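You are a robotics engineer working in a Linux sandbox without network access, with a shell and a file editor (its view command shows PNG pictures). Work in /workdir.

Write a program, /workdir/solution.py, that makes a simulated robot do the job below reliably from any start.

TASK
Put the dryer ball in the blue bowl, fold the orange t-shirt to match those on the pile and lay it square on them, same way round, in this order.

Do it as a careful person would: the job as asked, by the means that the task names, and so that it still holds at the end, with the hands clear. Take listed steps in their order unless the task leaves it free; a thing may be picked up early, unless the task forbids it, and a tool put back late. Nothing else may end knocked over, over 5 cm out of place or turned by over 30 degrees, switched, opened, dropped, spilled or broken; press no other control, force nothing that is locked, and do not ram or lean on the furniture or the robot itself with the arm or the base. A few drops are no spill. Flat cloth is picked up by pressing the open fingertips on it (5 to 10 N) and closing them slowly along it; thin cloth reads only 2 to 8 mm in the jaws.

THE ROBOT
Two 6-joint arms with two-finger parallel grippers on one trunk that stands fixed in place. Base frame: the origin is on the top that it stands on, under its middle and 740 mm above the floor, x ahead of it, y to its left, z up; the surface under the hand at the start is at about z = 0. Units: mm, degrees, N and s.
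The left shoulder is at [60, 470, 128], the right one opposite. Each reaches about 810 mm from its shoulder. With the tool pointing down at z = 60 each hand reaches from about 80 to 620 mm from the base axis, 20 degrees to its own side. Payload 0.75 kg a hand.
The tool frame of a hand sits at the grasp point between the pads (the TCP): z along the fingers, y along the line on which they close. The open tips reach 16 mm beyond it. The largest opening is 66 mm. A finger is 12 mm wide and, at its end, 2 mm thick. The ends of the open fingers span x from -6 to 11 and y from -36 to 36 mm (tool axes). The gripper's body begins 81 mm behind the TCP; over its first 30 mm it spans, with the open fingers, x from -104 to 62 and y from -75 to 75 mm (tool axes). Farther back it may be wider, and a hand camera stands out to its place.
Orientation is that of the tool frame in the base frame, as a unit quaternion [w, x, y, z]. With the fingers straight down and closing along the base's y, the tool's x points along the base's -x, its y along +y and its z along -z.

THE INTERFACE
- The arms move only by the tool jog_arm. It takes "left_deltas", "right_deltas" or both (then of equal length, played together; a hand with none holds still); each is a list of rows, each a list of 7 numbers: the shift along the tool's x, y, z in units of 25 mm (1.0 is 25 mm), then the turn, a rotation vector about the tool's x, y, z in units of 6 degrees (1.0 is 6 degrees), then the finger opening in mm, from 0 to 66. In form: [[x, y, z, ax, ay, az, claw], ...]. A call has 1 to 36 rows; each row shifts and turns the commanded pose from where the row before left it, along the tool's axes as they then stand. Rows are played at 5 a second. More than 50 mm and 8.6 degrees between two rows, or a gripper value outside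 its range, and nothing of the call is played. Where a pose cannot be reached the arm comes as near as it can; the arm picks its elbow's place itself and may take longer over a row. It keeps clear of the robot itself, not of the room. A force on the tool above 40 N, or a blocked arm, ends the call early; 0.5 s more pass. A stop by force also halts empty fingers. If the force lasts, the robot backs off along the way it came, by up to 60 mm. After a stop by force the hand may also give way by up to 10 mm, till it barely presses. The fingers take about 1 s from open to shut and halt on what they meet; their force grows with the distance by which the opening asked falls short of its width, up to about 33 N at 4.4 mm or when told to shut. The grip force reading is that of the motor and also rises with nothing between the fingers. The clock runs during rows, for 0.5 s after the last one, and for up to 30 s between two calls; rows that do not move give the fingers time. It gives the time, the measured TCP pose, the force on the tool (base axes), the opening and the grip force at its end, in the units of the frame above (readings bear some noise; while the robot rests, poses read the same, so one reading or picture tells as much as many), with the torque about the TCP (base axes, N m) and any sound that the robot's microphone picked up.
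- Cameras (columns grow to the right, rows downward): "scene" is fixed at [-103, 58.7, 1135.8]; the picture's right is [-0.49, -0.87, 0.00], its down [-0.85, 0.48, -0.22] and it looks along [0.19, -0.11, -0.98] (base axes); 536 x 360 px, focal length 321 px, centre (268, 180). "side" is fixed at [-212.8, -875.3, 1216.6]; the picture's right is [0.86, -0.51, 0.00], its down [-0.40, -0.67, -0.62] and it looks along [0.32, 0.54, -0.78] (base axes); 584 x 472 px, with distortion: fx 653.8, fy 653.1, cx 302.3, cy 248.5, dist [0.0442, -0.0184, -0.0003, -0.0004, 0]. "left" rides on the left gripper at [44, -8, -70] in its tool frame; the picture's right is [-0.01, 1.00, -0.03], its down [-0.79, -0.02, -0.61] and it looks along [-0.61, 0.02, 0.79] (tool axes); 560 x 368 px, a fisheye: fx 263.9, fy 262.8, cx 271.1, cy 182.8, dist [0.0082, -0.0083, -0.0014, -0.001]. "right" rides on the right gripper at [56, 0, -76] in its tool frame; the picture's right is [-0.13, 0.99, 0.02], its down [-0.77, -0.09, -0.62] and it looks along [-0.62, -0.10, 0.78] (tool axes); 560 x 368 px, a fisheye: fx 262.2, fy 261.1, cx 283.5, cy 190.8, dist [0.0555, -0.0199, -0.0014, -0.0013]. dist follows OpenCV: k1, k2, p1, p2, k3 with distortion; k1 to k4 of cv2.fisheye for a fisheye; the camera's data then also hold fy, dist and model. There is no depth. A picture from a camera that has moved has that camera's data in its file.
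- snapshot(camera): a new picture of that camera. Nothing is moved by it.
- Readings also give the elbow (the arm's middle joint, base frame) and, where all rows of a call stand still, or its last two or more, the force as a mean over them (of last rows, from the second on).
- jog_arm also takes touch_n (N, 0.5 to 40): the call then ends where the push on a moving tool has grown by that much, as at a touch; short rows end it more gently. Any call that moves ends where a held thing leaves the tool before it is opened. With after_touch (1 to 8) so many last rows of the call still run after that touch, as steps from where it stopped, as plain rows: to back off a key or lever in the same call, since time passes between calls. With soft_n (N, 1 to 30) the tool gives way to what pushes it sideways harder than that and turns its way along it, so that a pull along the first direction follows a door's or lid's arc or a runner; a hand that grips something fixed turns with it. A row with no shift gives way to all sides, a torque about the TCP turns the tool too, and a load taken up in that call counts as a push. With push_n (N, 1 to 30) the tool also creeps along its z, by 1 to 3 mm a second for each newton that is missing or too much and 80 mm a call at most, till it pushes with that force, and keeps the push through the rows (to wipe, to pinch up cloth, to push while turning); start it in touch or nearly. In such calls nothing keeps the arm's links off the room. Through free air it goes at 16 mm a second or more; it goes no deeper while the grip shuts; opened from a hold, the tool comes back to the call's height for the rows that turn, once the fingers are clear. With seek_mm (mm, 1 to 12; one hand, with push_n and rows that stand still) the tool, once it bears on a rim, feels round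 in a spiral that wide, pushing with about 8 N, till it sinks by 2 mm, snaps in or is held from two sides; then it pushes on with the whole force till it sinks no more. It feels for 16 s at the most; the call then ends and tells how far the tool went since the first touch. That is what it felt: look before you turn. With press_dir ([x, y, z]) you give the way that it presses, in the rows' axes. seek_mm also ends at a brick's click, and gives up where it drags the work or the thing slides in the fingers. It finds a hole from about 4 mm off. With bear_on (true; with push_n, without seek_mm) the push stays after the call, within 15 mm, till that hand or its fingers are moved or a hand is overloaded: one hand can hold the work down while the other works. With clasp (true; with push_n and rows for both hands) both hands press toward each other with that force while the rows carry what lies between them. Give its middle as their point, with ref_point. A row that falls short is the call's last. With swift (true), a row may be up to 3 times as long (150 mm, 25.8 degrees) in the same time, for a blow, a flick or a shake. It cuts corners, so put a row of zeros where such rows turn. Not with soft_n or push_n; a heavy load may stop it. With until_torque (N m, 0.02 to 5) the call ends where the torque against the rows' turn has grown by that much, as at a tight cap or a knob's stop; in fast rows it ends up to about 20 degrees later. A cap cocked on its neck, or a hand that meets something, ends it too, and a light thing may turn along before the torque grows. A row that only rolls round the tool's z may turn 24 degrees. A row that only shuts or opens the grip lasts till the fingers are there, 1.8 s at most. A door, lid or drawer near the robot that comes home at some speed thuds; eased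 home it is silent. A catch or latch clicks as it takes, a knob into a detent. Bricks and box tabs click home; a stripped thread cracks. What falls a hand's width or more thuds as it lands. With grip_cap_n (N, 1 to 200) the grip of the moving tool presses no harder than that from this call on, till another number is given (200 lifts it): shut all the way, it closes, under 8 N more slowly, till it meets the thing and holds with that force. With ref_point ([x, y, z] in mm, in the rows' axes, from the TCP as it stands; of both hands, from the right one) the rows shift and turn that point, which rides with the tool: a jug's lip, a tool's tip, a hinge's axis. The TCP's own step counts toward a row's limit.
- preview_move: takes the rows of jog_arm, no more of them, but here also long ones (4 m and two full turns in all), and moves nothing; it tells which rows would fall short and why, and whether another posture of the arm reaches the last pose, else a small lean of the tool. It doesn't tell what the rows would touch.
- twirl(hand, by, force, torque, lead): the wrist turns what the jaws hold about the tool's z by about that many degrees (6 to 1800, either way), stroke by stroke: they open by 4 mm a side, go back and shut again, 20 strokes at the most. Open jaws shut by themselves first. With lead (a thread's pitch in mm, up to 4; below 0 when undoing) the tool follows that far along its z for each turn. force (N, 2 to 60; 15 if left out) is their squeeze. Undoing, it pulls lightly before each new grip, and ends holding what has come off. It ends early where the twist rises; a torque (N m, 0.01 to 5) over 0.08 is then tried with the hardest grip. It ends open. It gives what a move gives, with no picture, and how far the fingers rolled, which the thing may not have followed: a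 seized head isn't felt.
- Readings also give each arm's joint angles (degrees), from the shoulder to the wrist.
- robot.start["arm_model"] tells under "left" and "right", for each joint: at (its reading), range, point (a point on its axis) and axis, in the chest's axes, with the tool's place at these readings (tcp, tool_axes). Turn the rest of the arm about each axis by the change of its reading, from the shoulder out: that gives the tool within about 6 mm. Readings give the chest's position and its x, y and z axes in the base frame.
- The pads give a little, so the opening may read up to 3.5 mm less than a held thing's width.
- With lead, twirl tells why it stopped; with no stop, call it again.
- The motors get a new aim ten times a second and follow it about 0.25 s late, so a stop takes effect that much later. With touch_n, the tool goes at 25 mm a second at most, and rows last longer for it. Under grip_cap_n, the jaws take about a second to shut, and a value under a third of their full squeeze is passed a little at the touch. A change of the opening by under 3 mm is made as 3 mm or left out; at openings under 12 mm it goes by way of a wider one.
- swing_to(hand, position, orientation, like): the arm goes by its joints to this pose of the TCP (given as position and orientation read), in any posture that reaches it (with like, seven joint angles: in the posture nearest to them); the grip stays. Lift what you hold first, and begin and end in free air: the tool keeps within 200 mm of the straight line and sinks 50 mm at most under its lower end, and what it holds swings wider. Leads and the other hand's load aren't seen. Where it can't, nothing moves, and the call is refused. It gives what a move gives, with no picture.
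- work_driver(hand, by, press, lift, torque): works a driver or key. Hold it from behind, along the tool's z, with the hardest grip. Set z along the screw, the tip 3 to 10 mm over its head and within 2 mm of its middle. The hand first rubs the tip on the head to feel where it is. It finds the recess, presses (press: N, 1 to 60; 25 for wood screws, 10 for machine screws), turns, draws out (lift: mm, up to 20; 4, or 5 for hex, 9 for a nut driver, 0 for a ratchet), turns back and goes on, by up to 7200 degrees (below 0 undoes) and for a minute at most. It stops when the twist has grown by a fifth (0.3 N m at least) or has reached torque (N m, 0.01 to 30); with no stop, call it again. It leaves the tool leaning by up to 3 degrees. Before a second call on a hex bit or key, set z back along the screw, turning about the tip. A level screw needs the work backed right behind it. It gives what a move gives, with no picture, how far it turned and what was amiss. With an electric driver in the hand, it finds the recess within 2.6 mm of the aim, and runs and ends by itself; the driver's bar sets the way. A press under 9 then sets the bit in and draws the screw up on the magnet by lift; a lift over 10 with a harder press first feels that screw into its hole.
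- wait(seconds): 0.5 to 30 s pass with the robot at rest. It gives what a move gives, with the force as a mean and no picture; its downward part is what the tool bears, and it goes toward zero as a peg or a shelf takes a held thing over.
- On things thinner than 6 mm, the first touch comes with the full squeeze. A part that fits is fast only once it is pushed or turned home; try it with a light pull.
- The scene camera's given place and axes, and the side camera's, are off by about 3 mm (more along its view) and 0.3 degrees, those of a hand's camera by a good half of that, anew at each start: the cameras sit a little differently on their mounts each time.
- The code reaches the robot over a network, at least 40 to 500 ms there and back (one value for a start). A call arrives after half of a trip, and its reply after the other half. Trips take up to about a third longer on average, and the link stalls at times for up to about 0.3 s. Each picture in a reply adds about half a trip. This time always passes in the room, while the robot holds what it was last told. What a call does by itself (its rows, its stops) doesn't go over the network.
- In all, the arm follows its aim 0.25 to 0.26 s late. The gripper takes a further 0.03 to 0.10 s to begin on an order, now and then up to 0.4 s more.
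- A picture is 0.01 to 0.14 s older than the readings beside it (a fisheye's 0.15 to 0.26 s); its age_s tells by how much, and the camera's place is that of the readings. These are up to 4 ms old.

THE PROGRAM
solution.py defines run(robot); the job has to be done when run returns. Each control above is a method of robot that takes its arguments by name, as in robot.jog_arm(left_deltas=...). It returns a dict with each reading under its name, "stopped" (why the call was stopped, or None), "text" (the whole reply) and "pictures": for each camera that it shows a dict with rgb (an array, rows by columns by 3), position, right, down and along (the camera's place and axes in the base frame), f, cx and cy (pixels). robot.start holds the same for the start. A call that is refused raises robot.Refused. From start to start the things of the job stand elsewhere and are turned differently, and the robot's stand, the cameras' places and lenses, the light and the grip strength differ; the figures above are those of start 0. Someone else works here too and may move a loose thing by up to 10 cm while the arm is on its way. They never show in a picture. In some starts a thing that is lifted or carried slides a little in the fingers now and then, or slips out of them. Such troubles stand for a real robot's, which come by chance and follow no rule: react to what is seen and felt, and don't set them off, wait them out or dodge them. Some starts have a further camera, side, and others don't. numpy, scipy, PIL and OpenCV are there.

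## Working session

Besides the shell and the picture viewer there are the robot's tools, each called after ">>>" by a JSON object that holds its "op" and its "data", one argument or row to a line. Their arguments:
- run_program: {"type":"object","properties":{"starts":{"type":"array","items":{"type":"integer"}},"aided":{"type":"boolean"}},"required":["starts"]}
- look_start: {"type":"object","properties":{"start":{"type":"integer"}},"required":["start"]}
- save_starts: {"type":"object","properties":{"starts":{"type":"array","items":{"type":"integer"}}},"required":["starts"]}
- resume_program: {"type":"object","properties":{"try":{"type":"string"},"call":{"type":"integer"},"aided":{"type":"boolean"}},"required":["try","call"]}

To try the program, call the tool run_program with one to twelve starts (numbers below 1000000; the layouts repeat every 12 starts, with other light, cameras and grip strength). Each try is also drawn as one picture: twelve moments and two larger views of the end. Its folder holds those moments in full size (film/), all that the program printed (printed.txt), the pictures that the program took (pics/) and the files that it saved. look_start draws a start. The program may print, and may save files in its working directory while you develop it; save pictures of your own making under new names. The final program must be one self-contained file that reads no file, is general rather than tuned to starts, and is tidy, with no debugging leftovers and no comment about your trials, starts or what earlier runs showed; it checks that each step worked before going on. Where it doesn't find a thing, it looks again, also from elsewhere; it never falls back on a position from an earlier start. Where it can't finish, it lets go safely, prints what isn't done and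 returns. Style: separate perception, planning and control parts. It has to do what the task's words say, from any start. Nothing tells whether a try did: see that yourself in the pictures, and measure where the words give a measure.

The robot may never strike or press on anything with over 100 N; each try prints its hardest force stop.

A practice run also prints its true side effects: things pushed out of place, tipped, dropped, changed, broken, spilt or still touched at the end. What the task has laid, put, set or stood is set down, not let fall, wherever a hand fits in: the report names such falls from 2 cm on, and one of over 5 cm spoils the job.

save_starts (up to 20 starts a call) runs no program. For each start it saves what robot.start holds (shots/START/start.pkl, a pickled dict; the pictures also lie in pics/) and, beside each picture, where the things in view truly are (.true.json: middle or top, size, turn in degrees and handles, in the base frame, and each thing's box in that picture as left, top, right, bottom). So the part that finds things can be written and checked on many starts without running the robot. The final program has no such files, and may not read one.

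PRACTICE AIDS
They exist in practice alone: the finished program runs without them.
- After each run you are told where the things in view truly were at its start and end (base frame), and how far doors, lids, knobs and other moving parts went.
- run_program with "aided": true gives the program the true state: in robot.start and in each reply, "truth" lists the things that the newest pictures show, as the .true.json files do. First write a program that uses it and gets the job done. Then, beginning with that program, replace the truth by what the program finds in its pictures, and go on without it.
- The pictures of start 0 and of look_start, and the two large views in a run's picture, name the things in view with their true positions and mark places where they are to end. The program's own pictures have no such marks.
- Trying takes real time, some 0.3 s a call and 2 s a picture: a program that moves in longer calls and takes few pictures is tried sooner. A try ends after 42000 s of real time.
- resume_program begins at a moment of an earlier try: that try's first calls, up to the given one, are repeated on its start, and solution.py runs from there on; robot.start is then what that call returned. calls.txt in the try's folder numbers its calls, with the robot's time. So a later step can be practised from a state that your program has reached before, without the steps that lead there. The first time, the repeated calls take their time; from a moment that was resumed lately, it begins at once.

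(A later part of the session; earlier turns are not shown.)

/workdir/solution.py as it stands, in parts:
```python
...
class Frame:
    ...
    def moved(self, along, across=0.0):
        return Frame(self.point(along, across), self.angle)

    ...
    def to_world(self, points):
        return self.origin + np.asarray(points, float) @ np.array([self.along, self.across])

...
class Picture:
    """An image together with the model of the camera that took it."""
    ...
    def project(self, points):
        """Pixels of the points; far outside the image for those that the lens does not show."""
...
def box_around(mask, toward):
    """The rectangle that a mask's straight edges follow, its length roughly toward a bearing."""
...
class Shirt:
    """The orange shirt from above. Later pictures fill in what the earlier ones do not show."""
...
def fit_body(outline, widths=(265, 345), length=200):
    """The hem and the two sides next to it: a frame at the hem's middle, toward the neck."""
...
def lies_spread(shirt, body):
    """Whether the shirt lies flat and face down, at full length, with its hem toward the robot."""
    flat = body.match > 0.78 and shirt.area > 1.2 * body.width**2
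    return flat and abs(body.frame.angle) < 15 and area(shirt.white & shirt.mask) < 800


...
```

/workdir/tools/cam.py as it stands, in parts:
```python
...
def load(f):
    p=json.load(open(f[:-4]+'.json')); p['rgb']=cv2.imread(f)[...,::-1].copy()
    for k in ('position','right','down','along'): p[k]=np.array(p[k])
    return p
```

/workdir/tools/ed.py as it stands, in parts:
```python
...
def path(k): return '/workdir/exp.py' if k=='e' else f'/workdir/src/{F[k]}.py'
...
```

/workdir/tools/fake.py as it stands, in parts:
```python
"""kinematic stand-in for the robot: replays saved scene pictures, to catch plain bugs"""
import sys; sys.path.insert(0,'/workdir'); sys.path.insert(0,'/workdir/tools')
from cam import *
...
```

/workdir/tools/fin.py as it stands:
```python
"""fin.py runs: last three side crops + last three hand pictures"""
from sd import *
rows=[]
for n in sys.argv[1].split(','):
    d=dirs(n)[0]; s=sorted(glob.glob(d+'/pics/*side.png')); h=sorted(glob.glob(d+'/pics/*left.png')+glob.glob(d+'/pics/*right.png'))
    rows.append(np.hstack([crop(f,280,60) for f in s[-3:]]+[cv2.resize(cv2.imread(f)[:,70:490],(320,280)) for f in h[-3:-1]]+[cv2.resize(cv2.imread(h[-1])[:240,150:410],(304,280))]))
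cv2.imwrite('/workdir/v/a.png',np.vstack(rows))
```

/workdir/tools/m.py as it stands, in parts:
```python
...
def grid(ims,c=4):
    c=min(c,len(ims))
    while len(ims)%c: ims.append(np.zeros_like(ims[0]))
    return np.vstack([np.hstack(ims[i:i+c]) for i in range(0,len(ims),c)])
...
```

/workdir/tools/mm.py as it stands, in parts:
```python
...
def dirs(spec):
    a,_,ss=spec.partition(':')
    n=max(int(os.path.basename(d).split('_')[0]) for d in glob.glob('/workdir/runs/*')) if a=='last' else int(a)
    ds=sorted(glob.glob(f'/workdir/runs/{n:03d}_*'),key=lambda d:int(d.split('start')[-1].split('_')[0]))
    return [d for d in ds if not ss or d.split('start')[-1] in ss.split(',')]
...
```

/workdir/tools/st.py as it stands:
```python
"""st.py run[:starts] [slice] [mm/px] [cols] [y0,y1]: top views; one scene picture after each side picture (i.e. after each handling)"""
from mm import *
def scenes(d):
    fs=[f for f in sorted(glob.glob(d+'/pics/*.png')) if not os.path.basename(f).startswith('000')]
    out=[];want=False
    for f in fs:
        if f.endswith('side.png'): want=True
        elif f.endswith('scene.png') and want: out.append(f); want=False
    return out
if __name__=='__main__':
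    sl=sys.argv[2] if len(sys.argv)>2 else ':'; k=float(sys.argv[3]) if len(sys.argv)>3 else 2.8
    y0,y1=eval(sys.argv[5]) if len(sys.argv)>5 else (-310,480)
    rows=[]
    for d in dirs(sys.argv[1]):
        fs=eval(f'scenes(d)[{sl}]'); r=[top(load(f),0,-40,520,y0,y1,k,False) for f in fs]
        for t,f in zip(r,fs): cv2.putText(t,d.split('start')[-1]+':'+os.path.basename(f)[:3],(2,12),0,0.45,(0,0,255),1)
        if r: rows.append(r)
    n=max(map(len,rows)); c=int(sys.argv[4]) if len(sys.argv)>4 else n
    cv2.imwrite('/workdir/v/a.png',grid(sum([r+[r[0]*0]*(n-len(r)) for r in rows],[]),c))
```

>>> {"op": "run_program", "data": {
  "starts": [456,457,458,459,460,461,462,463,464,465,466,467]
}}

```text
start 456: the program ran to its end; ended at 469 s after 255 calls; force stops 0; side effects: none; picture: runs/074_start456/film.png
truly, at the start (base frame, mm): dryer ball middle [100.0, 258.0, 27.0], turned 71.0 degrees; blue bowl top [272.0, -494.0, 3.0], turned 97.0 degrees; orange t-shirt middle [270.0, -110.0, 20.0], its own corners (two of the hem, then the upper outer ends) [[311.0, -109.0, 2.0], [319.0, -85.0, 1.0], [238.0, -19.0, 1.0], [392.0, -172.0, 1.0]], the middle of its top edge [281.0, -158.0, 1.0], 28% lying open; enamel bowl middle [272.0, -494.0, 19.0], turned 97.0 degrees; folded t-shirt middle [336.0, 383.0, 51.0], turned 91.0 degrees; folded t-shirt middle [328.0, 375.0, 30.0], turned 92.0 degrees; folded t-shirt middle [334.0, 384.0, 10.0], turned 89.0 degrees
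truly, at the end (base frame, mm): dryer ball middle [280.0, -492.0, 31.0], turned 151.0 degrees; blue bowl top [272.0, -494.0, 3.0], turned 97.0 degrees; orange t-shirt middle [347.0, 378.0, 76.0], its own corners (two of the hem, then the upper outer ends) [[287.0, 350.0, 66.0], [289.0, 396.0, 72.0], [308.0, 371.0, 87.0], [291.0, 343.0, 81.0]], the middle of its top edge [260.0, 367.0, 63.0], 26% lying open; folded t-shirt middle [336.0, 381.0, 51.0], turned 94.0 degrees; enamel bowl middle [272.0, -494.0, 19.0], turned 97.0 degrees; folded t-shirt middle [329.0, 370.0, 30.0], turned 95.0 degrees; folded t-shirt middle [335.0, 375.0, 10.0], turned 93.0 degrees; side brush middle [265.0, 832.0, 41.0], turned 88.0 degrees; side brush middle [105.0, 838.0, 41.0], turned 88.0 degrees

start 457: the program ran to its end; ended at 326 s after 210 calls; force stops 0; side effects: none; picture: runs/074_start457/film.png
truly, at the start (base frame, mm): dryer ball middle [56.0, 200.0, 26.0], turned -123.0 degrees; blue bowl top [237.0, -402.0, 3.0], turned 83.0 degrees; orange t-shirt middle [157.0, -86.0, 20.0], its own corners (two of the hem, then the upper outer ends) [[199.0, -91.0, 2.0], [209.0, -69.0, 0.0], [139.0, 8.0, 0.0], [269.0, -166.0, 1.0]], the middle of its top edge [161.0, -135.0, 0.0], 28% lying open; enamel bowl middle [237.0, -402.0, 20.0], turned 83.0 degrees; folded t-shirt middle [291.0, 293.0, 51.0], turned 96.0 degrees; folded t-shirt middle [285.0, 283.0, 30.0], turned 97.0 degrees; folded t-shirt middle [289.0, 289.0, 9.0], turned 95.0 degrees; side brush middle [284.0, 767.0, 39.0], turned 84.0 degrees
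truly, at the end (base frame, mm): dryer ball middle [230.0, -404.0, 30.0], turned -129.0 degrees; blue bowl top [237.0, -402.0, 3.0], turned 83.0 degrees; orange t-shirt middle [315.0, 288.0, 76.0], its own corners (two of the hem, then the upper outer ends) [[268.0, 268.0, 67.0], [250.0, 332.0, 71.0], [282.0, 280.0, 85.0], [257.0, 272.0, 67.0]], the middle of its top edge [192.0, 266.0, 63.0], 28% lying open; enamel bowl middle [237.0, -402.0, 20.0], turned 83.0 degrees; folded t-shirt middle [292.0, 292.0, 51.0], turned 96.0 degrees; folded t-shirt middle [286.0, 282.0, 30.0], turned 97.0 degrees; folded t-shirt middle [290.0, 284.0, 9.0], turned 95.0 degrees; side brush middle [284.0, 767.0, 39.0], turned 84.0 degrees; side brush middle [125.0, 784.0, 39.0], turned 84.0 degrees

start 458: the program ran to its end; ended at 385 s after 219 calls; force stops 0; side effects: none; picture: runs/074_start458/film.png
truly, at the start (base frame, mm): dryer ball middle [105.0, 292.0, 21.0], turned 118.0 degrees; blue bowl top [294.0, -416.0, -2.0], turned 52.0 degrees; orange t-shirt middle [205.0, -49.0, 15.0], its own corners (two of the hem, then the upper outer ends) [[239.0, -72.0, -4.0], [259.0, -58.0, -4.0], [233.0, 43.0, -5.0], [267.0, -171.0, -4.0]], the middle of its top edge [185.0, -94.0, -5.0], 29% lying open; enamel bowl middle [294.0, -416.0, 13.0], turned 52.0 degrees; folded t-shirt middle [301.0, 358.0, 46.0], turned 93.0 degrees; folded t-shirt middle [294.0, 351.0, 25.0], turned 95.0 degrees; folded t-shirt middle [300.0, 360.0, 4.0], turned 92.0 degrees
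truly, at the end (base frame, mm): dryer ball middle [297.0, -409.0, 25.0], turned 43.0 degrees; blue bowl top [294.0, -416.0, -2.0], turned 52.0 degrees; orange t-shirt middle [327.0, 344.0, 71.0], its own corners (two of the hem, then the upper outer ends) [[255.0, 334.0, 67.0], [244.0, 345.0, 62.0], [319.0, 310.0, 75.0], [297.0, 294.0, 76.0]], the middle of its top edge [211.0, 331.0, 58.0], 26% lying open; folded t-shirt middle [299.0, 354.0, 46.0], turned 100.0 degrees; enamel bowl middle [294.0, -416.0, 13.0], turned 52.0 degrees; folded t-shirt middle [293.0, 343.0, 25.0], turned 101.0 degrees; folded t-shirt middle [298.0, 349.0, 4.0], turned 99.0 degrees; side brush middle [196.0, 818.0, 36.0], turned 92.0 degrees

start 459: the program ran to its end; ended at 408 s after 235 calls; force stops 0; side effects: none; picture: runs/074_start459/film.png
truly, at the start (base frame, mm): dryer ball middle [18.0, 328.0, 21.0], turned -59.0 degrees; blue bowl top [158.0, -292.0, 0.0], turned 103.0 degrees; orange t-shirt middle [242.0, -38.0, 17.0], its own corners (two of the hem, then the upper outer ends) [[281.0, -51.0, -1.0], [296.0, -32.0, -2.0], [244.0, 59.0, -3.0], [334.0, -139.0, -2.0]], the middle of its top edge [235.0, -86.0, -3.0], 29% lying open; folded t-shirt middle [233.0, 254.0, 48.0], turned 107.0 degrees; folded t-shirt middle [229.0, 243.0, 27.0], turned 108.0 degrees; folded t-shirt middle [232.0, 250.0, 6.0], turned 105.0 degrees; enamel bowl middle [158.0, -292.0, 17.0], turned 103.0 degrees
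truly, at the end (base frame, mm): dryer ball middle [163.0, -290.0, 25.0], turned -96.0 degrees; blue bowl top [158.0, -292.0, 0.0], turned 103.0 degrees; orange t-shirt middle [242.0, 255.0, 72.0], its own corners (two of the hem, then the upper outer ends) [[180.0, 196.0, 61.0], [174.0, 257.0, 66.0], [223.0, 227.0, 76.0], [200.0, 299.0, 70.0]], the middle of its top edge [129.0, 224.0, 68.0], 27% lying open; folded t-shirt middle [233.0, 251.0, 48.0], turned 104.0 degrees; folded t-shirt middle [228.0, 239.0, 27.0], turned 105.0 degrees; folded t-shirt middle [232.0, 245.0, 6.0], turned 104.0 degrees; enamel bowl middle [158.0, -292.0, 17.0], turned 103.0 degrees

start 460: the program ran to its end; ended at 335 s after 215 calls; force stops 0; side effects: none; picture: runs/074_start460/film.png
truly, at the start (base frame, mm): dryer ball middle [73.0, 311.0, 24.0], turned 72.0 degrees; blue bowl top [357.0, -252.0, 4.0], turned 75.0 degrees; orange t-shirt middle [249.0, 45.0, 21.0], its own corners (two of the hem, then the upper outer ends) [[280.0, 17.0, 2.0], [301.0, 28.0, 1.0], [290.0, 132.0, 1.0], [293.0, -85.0, 2.0]], the middle of its top edge [224.0, 3.0, 1.0], 28% lying open; folded t-shirt middle [284.0, 332.0, 52.0], turned 89.0 degrees; folded t-shirt middle [276.0, 326.0, 31.0], turned 90.0 degrees; folded t-shirt middle [283.0, 334.0, 10.0], turned 88.0 degrees; enamel bowl middle [357.0, -252.0, 20.0], turned 75.0 degrees
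truly, at the end (base frame, mm): dryer ball middle [351.0, -253.0, 28.0], turned 35.0 degrees; blue bowl top [357.0, -251.0, 4.0], turned 75.0 degrees; orange t-shirt middle [306.0, 328.0, 76.0], its own corners (two of the hem, then the upper outer ends) [[247.0, 229.0, 66.0], [247.0, 388.0, 72.0], [290.0, 325.0, 75.0], [290.0, 295.0, 85.0]], the middle of its top edge [179.0, 314.0, 64.0], 29% lying open; folded t-shirt middle [287.0, 331.0, 52.0], turned 89.0 degrees; folded t-shirt middle [279.0, 324.0, 31.0], turned 90.0 degrees; folded t-shirt middle [285.0, 329.0, 10.0], turned 88.0 degrees; enamel bowl middle [357.0, -251.0, 20.0], turned 75.0 degrees

start 461: the program ran to its end; ended at 429 s after 232 calls; force stops 0; side effects: none; picture: runs/074_start461/film.png
truly, at the start (base frame, mm): dryer ball middle [72.0, 268.0, 24.0], turned 17.0 degrees; blue bowl top [266.0, -323.0, 2.0], turned 69.0 degrees; orange t-shirt middle [296.0, -90.0, 18.0], its own corners (two of the hem, then the upper outer ends) [[328.0, -117.0, 0.0], [349.0, -104.0, -1.0], [333.0, -1.0, -1.0], [346.0, -218.0, -1.0]], the middle of its top edge [272.0, -133.0, -1.0], 29% lying open; enamel bowl middle [266.0, -323.0, 17.0], turned 69.0 degrees; folded t-shirt middle [307.0, 313.0, 50.0], turned 84.0 degrees; folded t-shirt middle [301.0, 312.0, 28.0], turned 85.0 degrees; folded t-shirt middle [308.0, 320.0, 8.0], turned 82.0 degrees
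truly, at the end (base frame, mm): dryer ball middle [262.0, -323.0, 27.0], turned -29.0 degrees; blue bowl top [266.0, -323.0, 2.0], turned 69.0 degrees; orange t-shirt middle [316.0, 304.0, 75.0], its own corners (two of the hem, then the upper outer ends) [[258.0, 292.0, 66.0], [248.0, 321.0, 69.0], [281.0, 291.0, 78.0], [285.0, 353.0, 73.0]], the middle of its top edge [200.0, 317.0, 66.0], 27% lying open; folded t-shirt middle [309.0, 308.0, 50.0], turned 87.0 degrees; folded t-shirt middle [304.0, 305.0, 28.0], turned 87.0 degrees; folded t-shirt middle [310.0, 311.0, 8.0], turned 85.0 degrees; enamel bowl middle [266.0, -323.0, 17.0], turned 69.0 degrees; side brush middle [228.0, 834.0, 35.0], turned 89.0 degrees

start 462: the program ran to its end; ended at 356 s after 217 calls; force stops 0; side effects: none; picture: runs/074_start462/film.png
truly, at the start (base frame, mm): dryer ball middle [23.0, 187.0, 17.0], turned -88.0 degrees; blue bowl top [364.0, -310.0, -6.0], turned 94.0 degrees; orange t-shirt middle [180.0, -134.0, 11.0], its own corners (two of the hem, then the upper outer ends) [[211.0, -162.0, -7.0], [232.0, -150.0, -8.0], [219.0, -46.0, -9.0], [226.0, -264.0, -8.0]], the middle of its top edge [155.0, -177.0, -8.0], 28% lying open; enamel bowl middle [364.0, -310.0, 11.0], turned 94.0 degrees; folded t-shirt middle [313.0, 358.0, 42.0], turned 102.0 degrees; folded t-shirt middle [307.0, 350.0, 21.0], turned 103.0 degrees; folded t-shirt middle [311.0, 355.0, 0.0], turned 100.0 degrees
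truly, at the end (base frame, mm): dryer ball middle [359.0, -311.0, 21.0], turned -118.0 degrees; blue bowl top [364.0, -309.0, -6.0], turned 95.0 degrees; orange t-shirt middle [321.0, 355.0, 68.0], its own corners (two of the hem, then the upper outer ends) [[247.0, 306.0, 55.0], [257.0, 353.0, 59.0], [288.0, 339.0, 79.0], [273.0, 359.0, 67.0]], the middle of its top edge [207.0, 340.0, 54.0], 26% lying open; folded t-shirt middle [313.0, 356.0, 42.0], turned 101.0 degrees; folded t-shirt middle [310.0, 349.0, 21.0], turned 103.0 degrees; folded t-shirt middle [314.0, 350.0, 0.0], turned 100.0 degrees; enamel bowl middle [364.0, -309.0, 11.0], turned 95.0 degrees; side brush middle [114.0, 812.0, 33.0], turned 87.0 degrees

start 463: the program ran to its end; ended at 430 s after 228 calls; force stops 0; side effects: none; picture: runs/074_start463/film.png
truly, at the start (base frame, mm): dryer ball middle [33.0, 269.0, 16.0], turned -140.0 degrees; blue bowl top [150.0, -222.0, -6.0], turned 103.0 degrees; orange t-shirt middle [242.0, 55.0, 11.0], its own corners (two of the hem, then the upper outer ends) [[281.0, 40.0, -7.0], [297.0, 59.0, -8.0], [248.0, 151.0, -9.0], [330.0, -50.0, -8.0]], the middle of its top edge [233.0, 7.0, -8.0], 29% lying open; folded t-shirt middle [318.0, 385.0, 42.0], turned 100.0 degrees; folded t-shirt middle [312.0, 374.0, 21.0], turned 101.0 degrees; enamel bowl middle [150.0, -222.0, 9.0], turned 103.0 degrees; folded t-shirt middle [316.0, 382.0, 0.0], turned 98.0 degrees
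truly, at the end (base frame, mm): dryer ball middle [148.0, -224.0, 20.0], turned -136.0 degrees; blue bowl top [150.0, -222.0, -6.0], turned 103.0 degrees; orange t-shirt middle [330.0, 384.0, 68.0], its own corners (two of the hem, then the upper outer ends) [[270.0, 339.0, 56.0], [269.0, 369.0, 62.0], [305.0, 388.0, 81.0], [268.0, 406.0, 71.0]], the middle of its top edge [217.0, 362.0, 54.0], 25% lying open; folded t-shirt middle [320.0, 380.0, 42.0], turned 104.0 degrees; folded t-shirt middle [315.0, 372.0, 21.0], turned 105.0 degrees; folded t-shirt middle [319.0, 375.0, 0.0], turned 103.0 degrees; enamel bowl middle [150.0, -222.0, 9.0], turned 103.0 degrees

start 464: the program ran to its end; ended at 393 s after 223 calls; force stops 0; side effects: none; picture: runs/074_start464/film.png
truly, at the start (base frame, mm): dryer ball middle [11.0, 204.0, 25.0], turned -77.0 degrees; blue bowl top [224.0, -253.0, 3.0], turned 101.0 degrees; orange t-shirt middle [243.0, 22.0, 20.0], its own corners (two of the hem, then the upper outer ends) [[284.0, 13.0, 1.0], [297.0, 34.0, 0.0], [236.0, 118.0, 0.0], [346.0, -69.0, 1.0]], the middle of its top edge [242.0, -27.0, 0.0], 29% lying open; enamel bowl middle [224.0, -253.0, 19.0], turned 101.0 degrees; folded t-shirt middle [305.0, 393.0, 51.0], turned 89.0 degrees; folded t-shirt middle [297.0, 386.0, 30.0], turned 90.0 degrees; folded t-shirt middle [305.0, 394.0, 9.0], turned 88.0 degrees
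truly, at the end (base frame, mm): dryer ball middle [223.0, -249.0, 29.0], turned -81.0 degrees; blue bowl top [224.0, -253.0, 3.0], turned 102.0 degrees; orange t-shirt middle [310.0, 386.0, 76.0], its own corners (two of the hem, then the upper outer ends) [[233.0, 358.0, 68.0], [248.0, 410.0, 72.0], [280.0, 331.0, 85.0], [271.0, 440.0, 76.0]], the middle of its top edge [198.0, 388.0, 63.0], 25% lying open; folded t-shirt middle [305.0, 388.0, 51.0], turned 89.0 degrees; folded t-shirt middle [297.0, 381.0, 30.0], turned 91.0 degrees; folded t-shirt middle [303.0, 385.0, 9.0], turned 89.0 degrees; enamel bowl middle [224.0, -253.0, 19.0], turned 102.0 degrees

start 465: the program ran to its end; ended at 405 s after 209 calls; force stops 0; side effects: none; picture: runs/074_start465/film.png
truly, at the start (base frame, mm): dryer ball middle [-4.0, 279.0, 23.0], turned 82.0 degrees; blue bowl top [240.0, -349.0, 2.0], turned 61.0 degrees; orange t-shirt middle [230.0, 13.0, 19.0], its own corners (two of the hem, then the upper outer ends) [[270.0, 0.0, 1.0], [285.0, 20.0, -1.0], [231.0, 109.0, -1.0], [325.0, -87.0, 0.0]], the middle of its top edge [225.0, -36.0, -1.0], 29% lying open; folded t-shirt middle [204.0, 274.0, 50.0], turned 92.0 degrees; folded t-shirt middle [196.0, 268.0, 29.0], turned 93.0 degrees; enamel bowl middle [240.0, -349.0, 18.0], turned 61.0 degrees; folded t-shirt middle [204.0, 277.0, 8.0], turned 90.0 degrees
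truly, at the end (base frame, mm): dryer ball middle [236.0, -349.0, 27.0], turned 62.0 degrees; blue bowl top [240.0, -349.0, 2.0], turned 61.0 degrees; orange t-shirt middle [216.0, 277.0, 74.0], its own corners (two of the hem, then the upper outer ends) [[141.0, 271.0, 68.0], [141.0, 301.0, 73.0], [194.0, 233.0, 80.0], [174.0, 303.0, 79.0]], the middle of its top edge [122.0, 272.0, 62.0], 25% lying open; enamel bowl middle [240.0, -349.0, 18.0], turned 61.0 degrees; folded t-shirt middle [204.0, 274.0, 50.0], turned 92.0 degrees; folded t-shirt middle [196.0, 268.0, 29.0], turned 93.0 degrees; folded t-shirt middle [204.0, 277.0, 8.0], turned 90.0 degrees; side brush middle [192.0, 840.0, 39.0], turned 91.0 degrees

start 466: the program ran to its end; ended at 300 s after 189 calls; force stops 0; side effects: none; picture: runs/074_start466/film.png
truly, at the start (base frame, mm): dryer ball middle [-5.0, 331.0, 19.0], turned 40.0 degrees; blue bowl top [257.0, -308.0, -2.0], turned 53.0 degrees; orange t-shirt middle [179.0, -21.0, 15.0], its own corners (two of the hem, then the upper outer ends) [[221.0, -27.0, -3.0], [232.0, -6.0, -4.0], [165.0, 74.0, -5.0], [289.0, -104.0, -4.0]], the middle of its top edge [182.0, -70.0, -4.0], 29% lying open; enamel bowl middle [257.0, -308.0, 15.0], turned 53.0 degrees; folded t-shirt middle [281.0, 317.0, 46.0], turned 80.0 degrees; folded t-shirt middle [275.0, 320.0, 25.0], turned 81.0 degrees; folded t-shirt middle [282.0, 324.0, 4.0], turned 79.0 degrees
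truly, at the end (base frame, mm): dryer ball middle [258.0, -307.0, 23.0], turned 54.0 degrees; blue bowl top [257.0, -308.0, -2.0], turned 53.0 degrees; orange t-shirt middle [291.0, 316.0, 72.0], its own corners (two of the hem, then the upper outer ends) [[216.0, 314.0, 64.0], [219.0, 335.0, 61.0], [256.0, 288.0, 77.0], [279.0, 377.0, 66.0]], the middle of its top edge [174.0, 332.0, 58.0], 26% lying open; folded t-shirt middle [281.0, 317.0, 46.0], turned 80.0 degrees; folded t-shirt middle [275.0, 320.0, 25.0], turned 81.0 degrees; folded t-shirt middle [282.0, 324.0, 4.0], turned 79.0 degrees; enamel bowl middle [257.0, -308.0, 15.0], turned 53.0 degrees

start 467: the program ran to its end; ended at 499 s after 248 calls; force stops 0; side effects: none; picture: runs/074_start467/film.png
truly, at the start (base frame, mm): dryer ball middle [52.0, 163.0, 23.0], turned 119.0 degrees; blue bowl top [221.0, -325.0, 0.0], turned 64.0 degrees; orange t-shirt middle [160.0, -83.0, 17.0], its own corners (two of the hem, then the upper outer ends) [[192.0, -110.0, -1.0], [213.0, -98.0, -3.0], [197.0, 6.0, -3.0], [210.0, -211.0, -2.0]], the middle of its top edge [136.0, -127.0, -3.0], 29% lying open; enamel bowl middle [221.0, -325.0, 17.0], turned 64.0 degrees; folded t-shirt middle [272.0, 296.0, 48.0], turned 105.0 degrees; folded t-shirt middle [267.0, 287.0, 27.0], turned 106.0 degrees; folded t-shirt middle [271.0, 292.0, 6.0], turned 104.0 degrees
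truly, at the end (base frame, mm): dryer ball middle [215.0, -325.0, 27.0], turned 129.0 degrees; blue bowl top [221.0, -325.0, 0.0], turned 64.0 degrees; orange t-shirt middle [285.0, 303.0, 73.0], its own corners (two of the hem, then the upper outer ends) [[222.0, 257.0, 66.0], [216.0, 291.0, 74.0], [281.0, 297.0, 80.0], [241.0, 349.0, 67.0]], the middle of its top edge [175.0, 273.0, 60.0], 26% lying open; folded t-shirt middle [277.0, 295.0, 48.0], turned 107.0 degrees; folded t-shirt middle [272.0, 287.0, 27.0], turned 108.0 degrees; enamel bowl middle [221.0, -325.0, 17.0], turned 64.0 degrees; folded t-shirt middle [276.0, 290.0, 6.0], turned 105.0 degrees; side brush middle [192.0, 838.0, 34.0], turned 91.0 degrees
```

```bash
cd /workdir; md5sum solution.py; grep . runs/074_*/printed.txt; cd tools; rm -f ../v/a.png; python /tmp/t/fin.py 74
```

```text
b71f68a57ec7f80cc7b1c2b3267544a6  solution.py
456 L222 W198 centre [325 370] a7 fill 0.90 out 3 extra pics 1
457 L240 W201 centre [286 284] a6 fill 0.89 out 3 extra pics 0
458 L226 W189 centre [315 346] a9 fill 0.92 out 2 extra pics 0
459 L234 W192 centre [237 247] a14 fill 0.89 out 3 extra pics 0
460 L234 W218 centre [282 327] a2 fill 0.83 out 3 extra pics 0
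461 L233 W196 centre [300 307] a-2 fill 0.91 out 3 extra pics 1
462 L234 W183 centre [303 344] a9 fill 0.90 out 2 extra pics 0
463 L232 W178 centre [310 376] a18 fill 0.90 out 4 extra pics 0
464 L226 W192 centre [300 387] a-3 fill 0.91 out 3 extra pics 0
465 L221 W191 centre [198 280] a-0 fill 0.90 out 5 extra pics 1
466 L226 W190 centre [279 316] a-11 fill 0.90 out 1 extra pics 0
467 L232 W190 centre [267 298] a16 fill 0.91 out 4 extra pics 1
```

View /workdir/v/a.png

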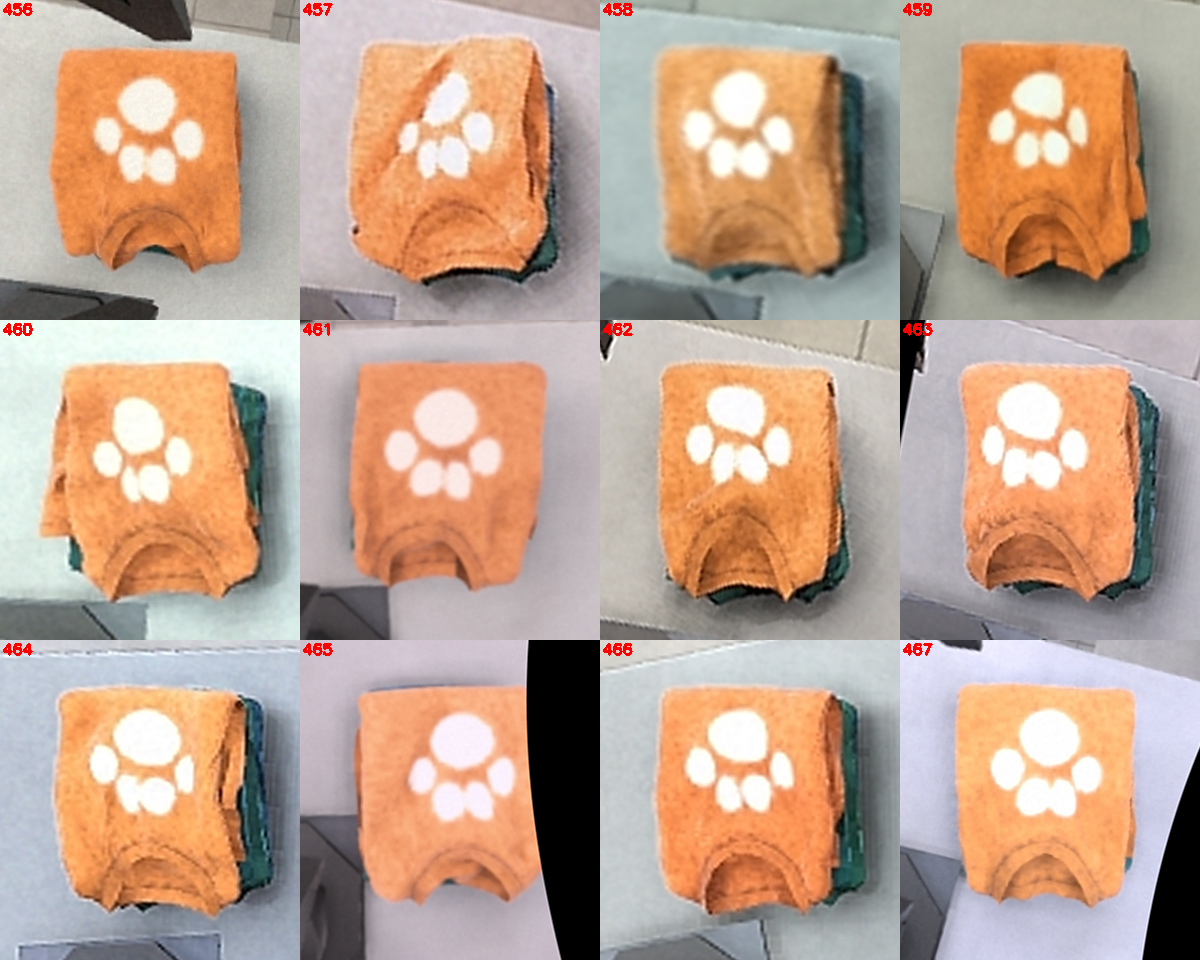

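```bash
cd /workdir; cd tools; cat > /tmp/t/lift2.py <<'E'
"""lift2.py run:start ...: strip, hem held up, parcel, lifted, stacked"""
import sys; sys.path[:0]=['/workdir','/workdir/tools']
from st import *
import solution as S
ims=[]
def view(q,fr,z,k):
    u,v=np.meshgrid(k*np.arange(160,-160,-1),k*np.arange(125,-125,-1),indexing='ij')
    px=q.project(np.dstack([fr.to_world(np.dstack([u,v])),np.full(u.shape,z)])).astype(np.float32)
    return cv2.remap(q.rgb,px[...,0],px[...,1],cv2.INTER_CUBIC).clip(0,255).astype(np.uint8)[...,::-1].copy()
P=lambda f:S.Picture(load(f))
for d in sum([dirs(a) for a in sys.argv[1:]],[]):
    fs=sorted(glob.glob(d+'/pics/*.png')); k=[f.split('_')[-1][:-4] for f in fs]
    i=max(i for i in range(len(fs)-3) if k[i:i+4]==['scene','left','right','scene'])
    p=P(fs[i-1]); b=S.box_around(S.Shirt([p],14).mask,0)
    j=max(j for j in range(i-3) if k[j:j+6]==['scene','left','right','scene','left','right'])
    s=P(fs[j-1]); sb=S.box_around(S.Shirt([s],6).mask,0)
    n=min(n for n in range(j+6,len(fs)) if k[n]=='scene')
    e=P(fs[min(n for n in range(i+4,len(fs)) if k[n]=='scene')]); eb=S.box_around(S.Shirt([e],74).mask,0)
    r=[view(s,sb.frame,6,1.45),view(P(fs[n]),b.frame,14,1),view(p,b.frame,14,1),view(P(fs[i+3]),b.frame.moved(-70),160,1),view(e,eb.frame,74,1)]
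    cv2.putText(r[0],os.path.basename(d).replace('start',''),(2,14),0,0.5,(0,0,255),2); ims+=r
cv2.imwrite('/workdir/v/a.png',grid(ims,5))
E
rm -f ../v/a.png; python /tmp/t/lift2.py 74:457,460,464
```

```text
(no output)
```

View /workdir/v/a.png

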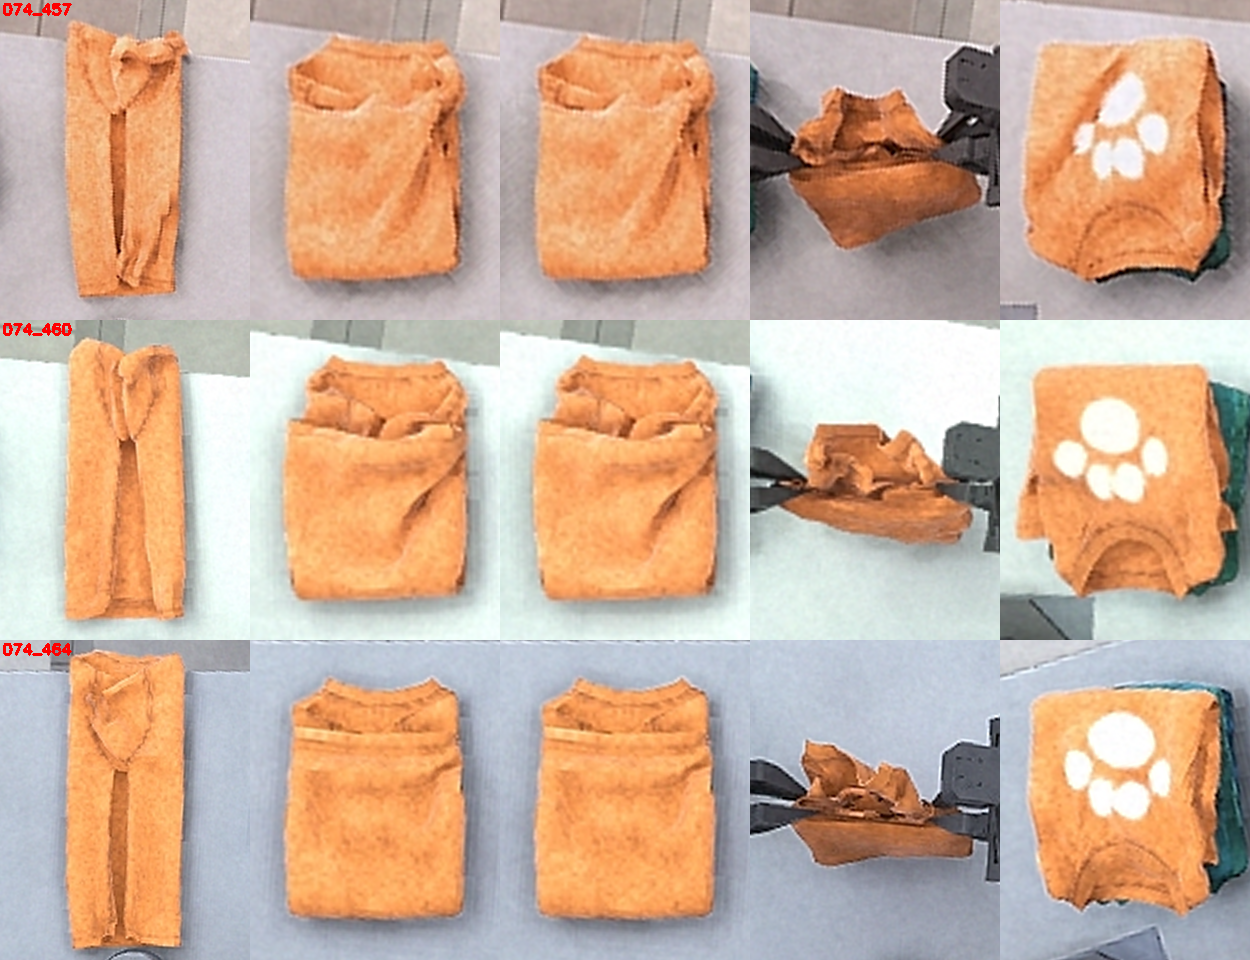

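```bash
cd /workdir/tools; cat > /tmp/t/side.py <<'E'
"""side.py n run:start ...: the last n states (hands away) up to the strip"""
import sys; sys.path[:0]=['/workdir','/workdir/tools']
from st import *
import solution as S
ims=[]; N=int(sys.argv[1])
for d in sum([dirs(a) for a in sys.argv[2:]],[]):
    fs=sorted(glob.glob(d+'/pics/*.png')); k=[f.split('_')[-1][:-4] for f in fs]; no=[int(os.path.basename(f)[:3]) for f in fs]
    i=max(i for i in range(len(fs)-3) if k[i:i+4]==['scene','left','right','scene'])
    j=max(j for j in range(i-3) if k[j:j+6]==['scene','left','right','scene','left','right'])
    row=[]; last=None
    for n in range(1,j):
        if k[n]=='scene' and k[n-1]=='scene' and no[n]==no[n-1]+1:
            m=S.Shirt([S.Picture(load(fs[n]))]).mask
            if last is not None and (m^last).sum()<150: continue
            last=m; t=top(load(fs[n]),0,30,520,-260,200,1.6,False); cv2.putText(t,d.split('start')[-1]+':%d'%no[n],(2,12),0,0.45,(0,0,255),1); row.append(t)
    ims+=row[-N:]
cv2.imwrite('/workdir/v/a.png',grid(ims,N))
E
rm -f ../v/a.png; python /tmp/t/side.py 5 74:457,460; sed -n '/^def arch/,/^def drawing_in/p' ../src/3_planning.py; sed -n '/^def find_corner/,/^def lies/p' ../src/2_perception.py
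```

```text
def arch(start, end, rise, first_turn, last_turn):
    """The path on which an edge of cloth is turned over."""
    spin = (last_turn * first_turn.inv()).as_rotvec()
    path = []
    for angle in range(30, 181, 30):
        cos, sin = heading(angle)
        tip = start + (end - start) * (1 - cos) / 2 + rise * np.linalg.norm(end - start) / 2 * sin * UP
        turn = Rotation.from_rotvec(np.clip((angle - 30) / 130, 0, 1) * spin) * first_turn
        path.append(Waypoint(tip, turn, speed=130))
    return path


def sleeve_fold(shirt, deeper, body, hand, room):
    """Lay a hand's sleeve over the back, and with it the upper part of that side."""
    frame, side = body.frame, SIDE[hand]
    spots = GRID[CELL * ndimage.distance_transform_edt(shirt.mask) >= 22 + deeper]
    along, out = (frame.to_local(spots) * [1, side]).T
    skews, merits = (0, 15, 30, 45), []
    for skew in skews:
        outward = heading(frame.angle + side * (90 - skew))
        fits = (room.overhang(spots + (34 + deeper) * outward) < -16) & np.all(
            [room.clearance(spots + (distance + deeper) * outward) > 19 for distance in (0, 28, 53)], axis=0)
        merits.append(np.where(fits, out - ((along - 335) / 12) ** 2 - 0.3 * skew, -np.inf))
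    row, best = np.unravel_index(np.argmax(merits), np.shape(merits))
    held, skew = at_height(spots[best], 4), side * skews[row]
    outward = frame.angle + 90 * side
    doubled = np.interp(out[best] + shirt.extent(held, outward) - body.width / 2, (35, 65), (1, 0))
    ahead = 12 * doubled + (8 * (1 - doubled) if hand == HANDS[1] else 0)
    end = frame.point(along[best] + ahead, side * (room.pile.width - 2 - 23 * doubled - out[best]), 22)
    first_turn = tool(frame.angle - skew, -6 * doubled, outward - skew)
    last_turn = tool(frame.angle + skew, 25, outward)
    return Handling({hand: edge_grip(held, outward - skew, 36 + deeper, first_turn)},
                    {hand: arch(held, end, 0.85, first_turn, last_turn)})


def corner_fold(shirt, deeper, body, hand, room):
    """Lay over the corner of the hem that a folded sleeve has left outside.

    Where the pile or the bowl leaves the outer finger no room, the grip moves up the side.
    """
    frame, side = body.frame, SIDE[hand]
    corner = find_corner(shirt, frame, side * frame.across - 0.35 * frame.along)
    for shift in range(0, 81, 4):
        skew = max(22 - shift, 0)
        held = corner.point(-26 - deeper, 0) + at_height(shift * heading(corner.angle - 135 * side), 0)
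        outward = corner.angle - (44 - skew) * side
        span = shirt.extent(held, outward) + 13
        if room.has_finger_room(held[:2] + span * heading(outward), outward):
            break
    else:
        raise Setback(f"there is no room beside the t-shirt's {hand} corner")
    grip = edge_grip(held, outward, span, tool(outward - 90 * side))
    out = room.pile.width - 7 + 7 * side + 0.7 * deeper - body.width / 2
    end = frame.point(18 + 0.7 * deeper + shift, side * out, 17)
    for back in range(0, 70, 5):
        turn = tool(frame.angle - skew * side, 35, frame.angle + side * (90 + back))
        if clears_trunk(hand, end - [12, 0, 0], turn, 24):
            break
    return Handling({hand: grip}, {hand: arch(held + 4 * UP, end, 1.15, grip[0].turn, turn)})


def drawing_in(shirt, deeper, body, fits):
def find_corner(shirt, hem, direction):
    """A frame on the hem's corner that lies farthest in a direction, pointing out of the cloth."""
    points = shirt.outline.points[hem.to_local(shirt.outline.points)[:, 0] < 110]
    corner = points[np.argmax(points @ direction)]
    cloth = GRID[shirt.mask & (np.linalg.norm(GRID - corner, axis=-1) < 45)]
    return Frame(corner, bearing(corner - cloth.mean(axis=0)))


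def lies_spread(shirt, body):
```

View /workdir/v/a.png

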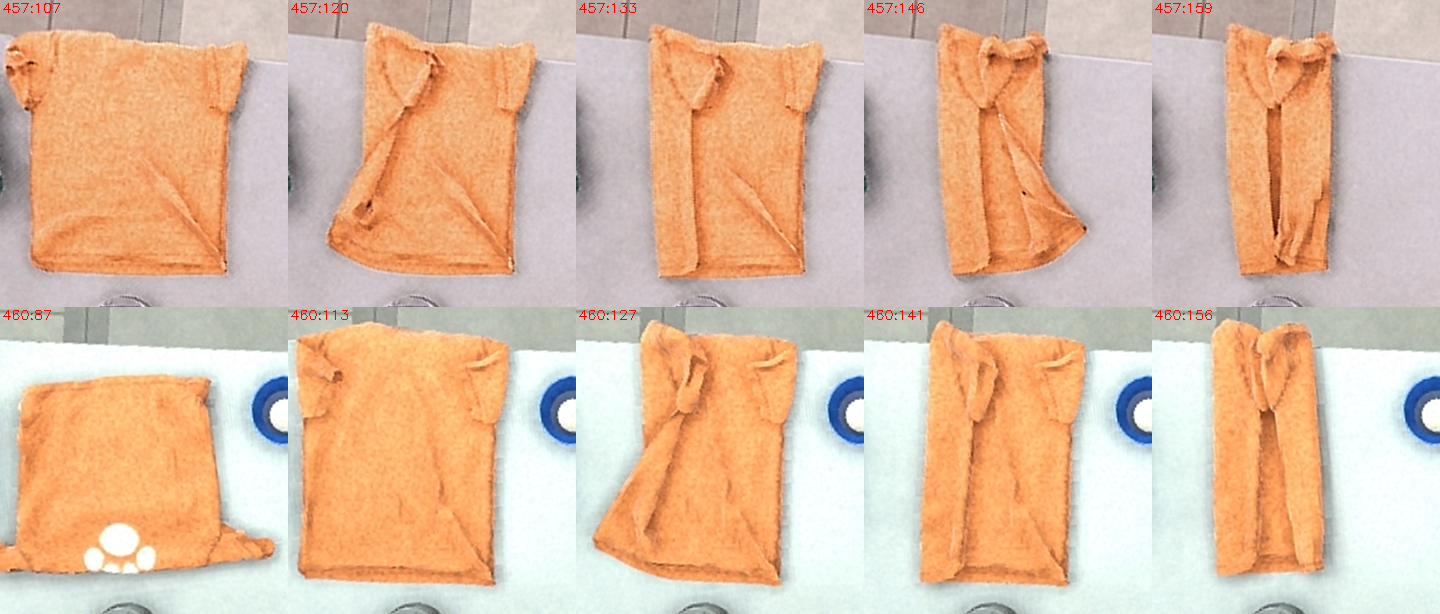

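```bash
cd /workdir/tools; cat > /tmp/t/flat.py <<'E'
"""flat.py cols run:start ...: the hem before and after the flattening stroke"""
import sys; sys.path[:0]=['/workdir','/workdir/tools']
from st import *
import solution as S
S.log=lambda *a:0
def pair(d):
    fs=sorted(glob.glob(d+'/pics/*_scene.png')); prev=None
    for n,f in enumerate(fs):
        sh=S.Shirt([S.Picture(load(f))])
        if sh.area<105000: continue
        b=S.fit_body(sh.outline)
        if b and b.match>0.6 and S.lies_spread(sh,b): return f,fs[n+1],b
def view(f,b,k=1.3):
    q=S.Picture(load(f)); u,v=np.meshgrid(np.arange(150,-15,-k),np.arange(170,-170,-k),indexing='ij')
    px=q.project(np.dstack([b.frame.to_world(np.dstack([u,v])),np.full(u.shape,4)])).astype(np.float32)
    r=cv2.GaussianBlur(cv2.remap(q.rgb,px[...,0],px[...,1],cv2.INTER_CUBIC).mean(axis=2),(0,0),1.0)
    return cv2.cvtColor((128+450*(r/np.median(r)-1)).clip(0,255).astype(np.uint8),cv2.COLOR_GRAY2BGR)
if __name__=='__main__':
    ims=[]
    for d in sum([dirs(a) for a in sys.argv[2:]],[]):
        r=pair(d)
        if not r: continue
        im=np.vstack([view(r[0],r[2]),view(r[1],r[2])]); im[:2]=(255,0,0); cv2.putText(im,d.split('start')[-1],(20,16),0,0.5,(0,0,255),2); ims.append(im)
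    cv2.imwrite('/workdir/v/a.png',grid(ims,int(sys.argv[1])))
E
rm -f ../v/a.png; python /tmp/t/flat.py 6 74 65; sed -n '/^def spreading/,/^def flattening/p' ../src/3_planning.py
```

```text
def spreading(shirt, deeper, body, room):
    """Lift the shirt by its hem, let it down beyond the table's edge and draw it in over that."""
    hem, place = (fit_body(shirt.outline) or body).frame, room.folding_place()
    grips, paths = {}, {}
    for hand in HANDS:
        side = SIDE[hand] * np.sign(hem.across[1])
        corner = Frame(find_corner(shirt, hem, side * hem.across - hem.along).origin, hem.angle)
        held, outward = corner.point(15 + deeper, -(16 + deeper) * side), hem.angle + 145 * side
        yaw = outward + 90 * side
        grips[hand] = edge_grip(held, outward, shirt.extent(held, outward) + 8, tool(yaw, 10, yaw))
    half = np.linalg.norm(grips["left"][-1].tip - grips["right"][-1].tip) / 2
    brink = -room.overhang(place.origin)
    stations = ((brink - 90, 470, 0), (brink + 30, 455, 0), (brink + 30, 250, 0), (brink - 40, 95, 10),
                (80, 55, 20), (16 + deeper, 30, 20), (8 + deeper, 11, 20))
    for hand, grip in grips.items():
        inward = place.angle - 90 * SIDE[hand]
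        paths[hand] = [Waypoint(grip[-1].tip + at_height(60 * hem.along, 200))]
        paths[hand] += [Waypoint(place.point(along, half * SIDE[hand], z),
                                 swung(lean, place.angle) * tool(inward, 18, inward))
                        for along, z, lean in stations]
    return Handling(grips, paths)


def flattening(body):
```

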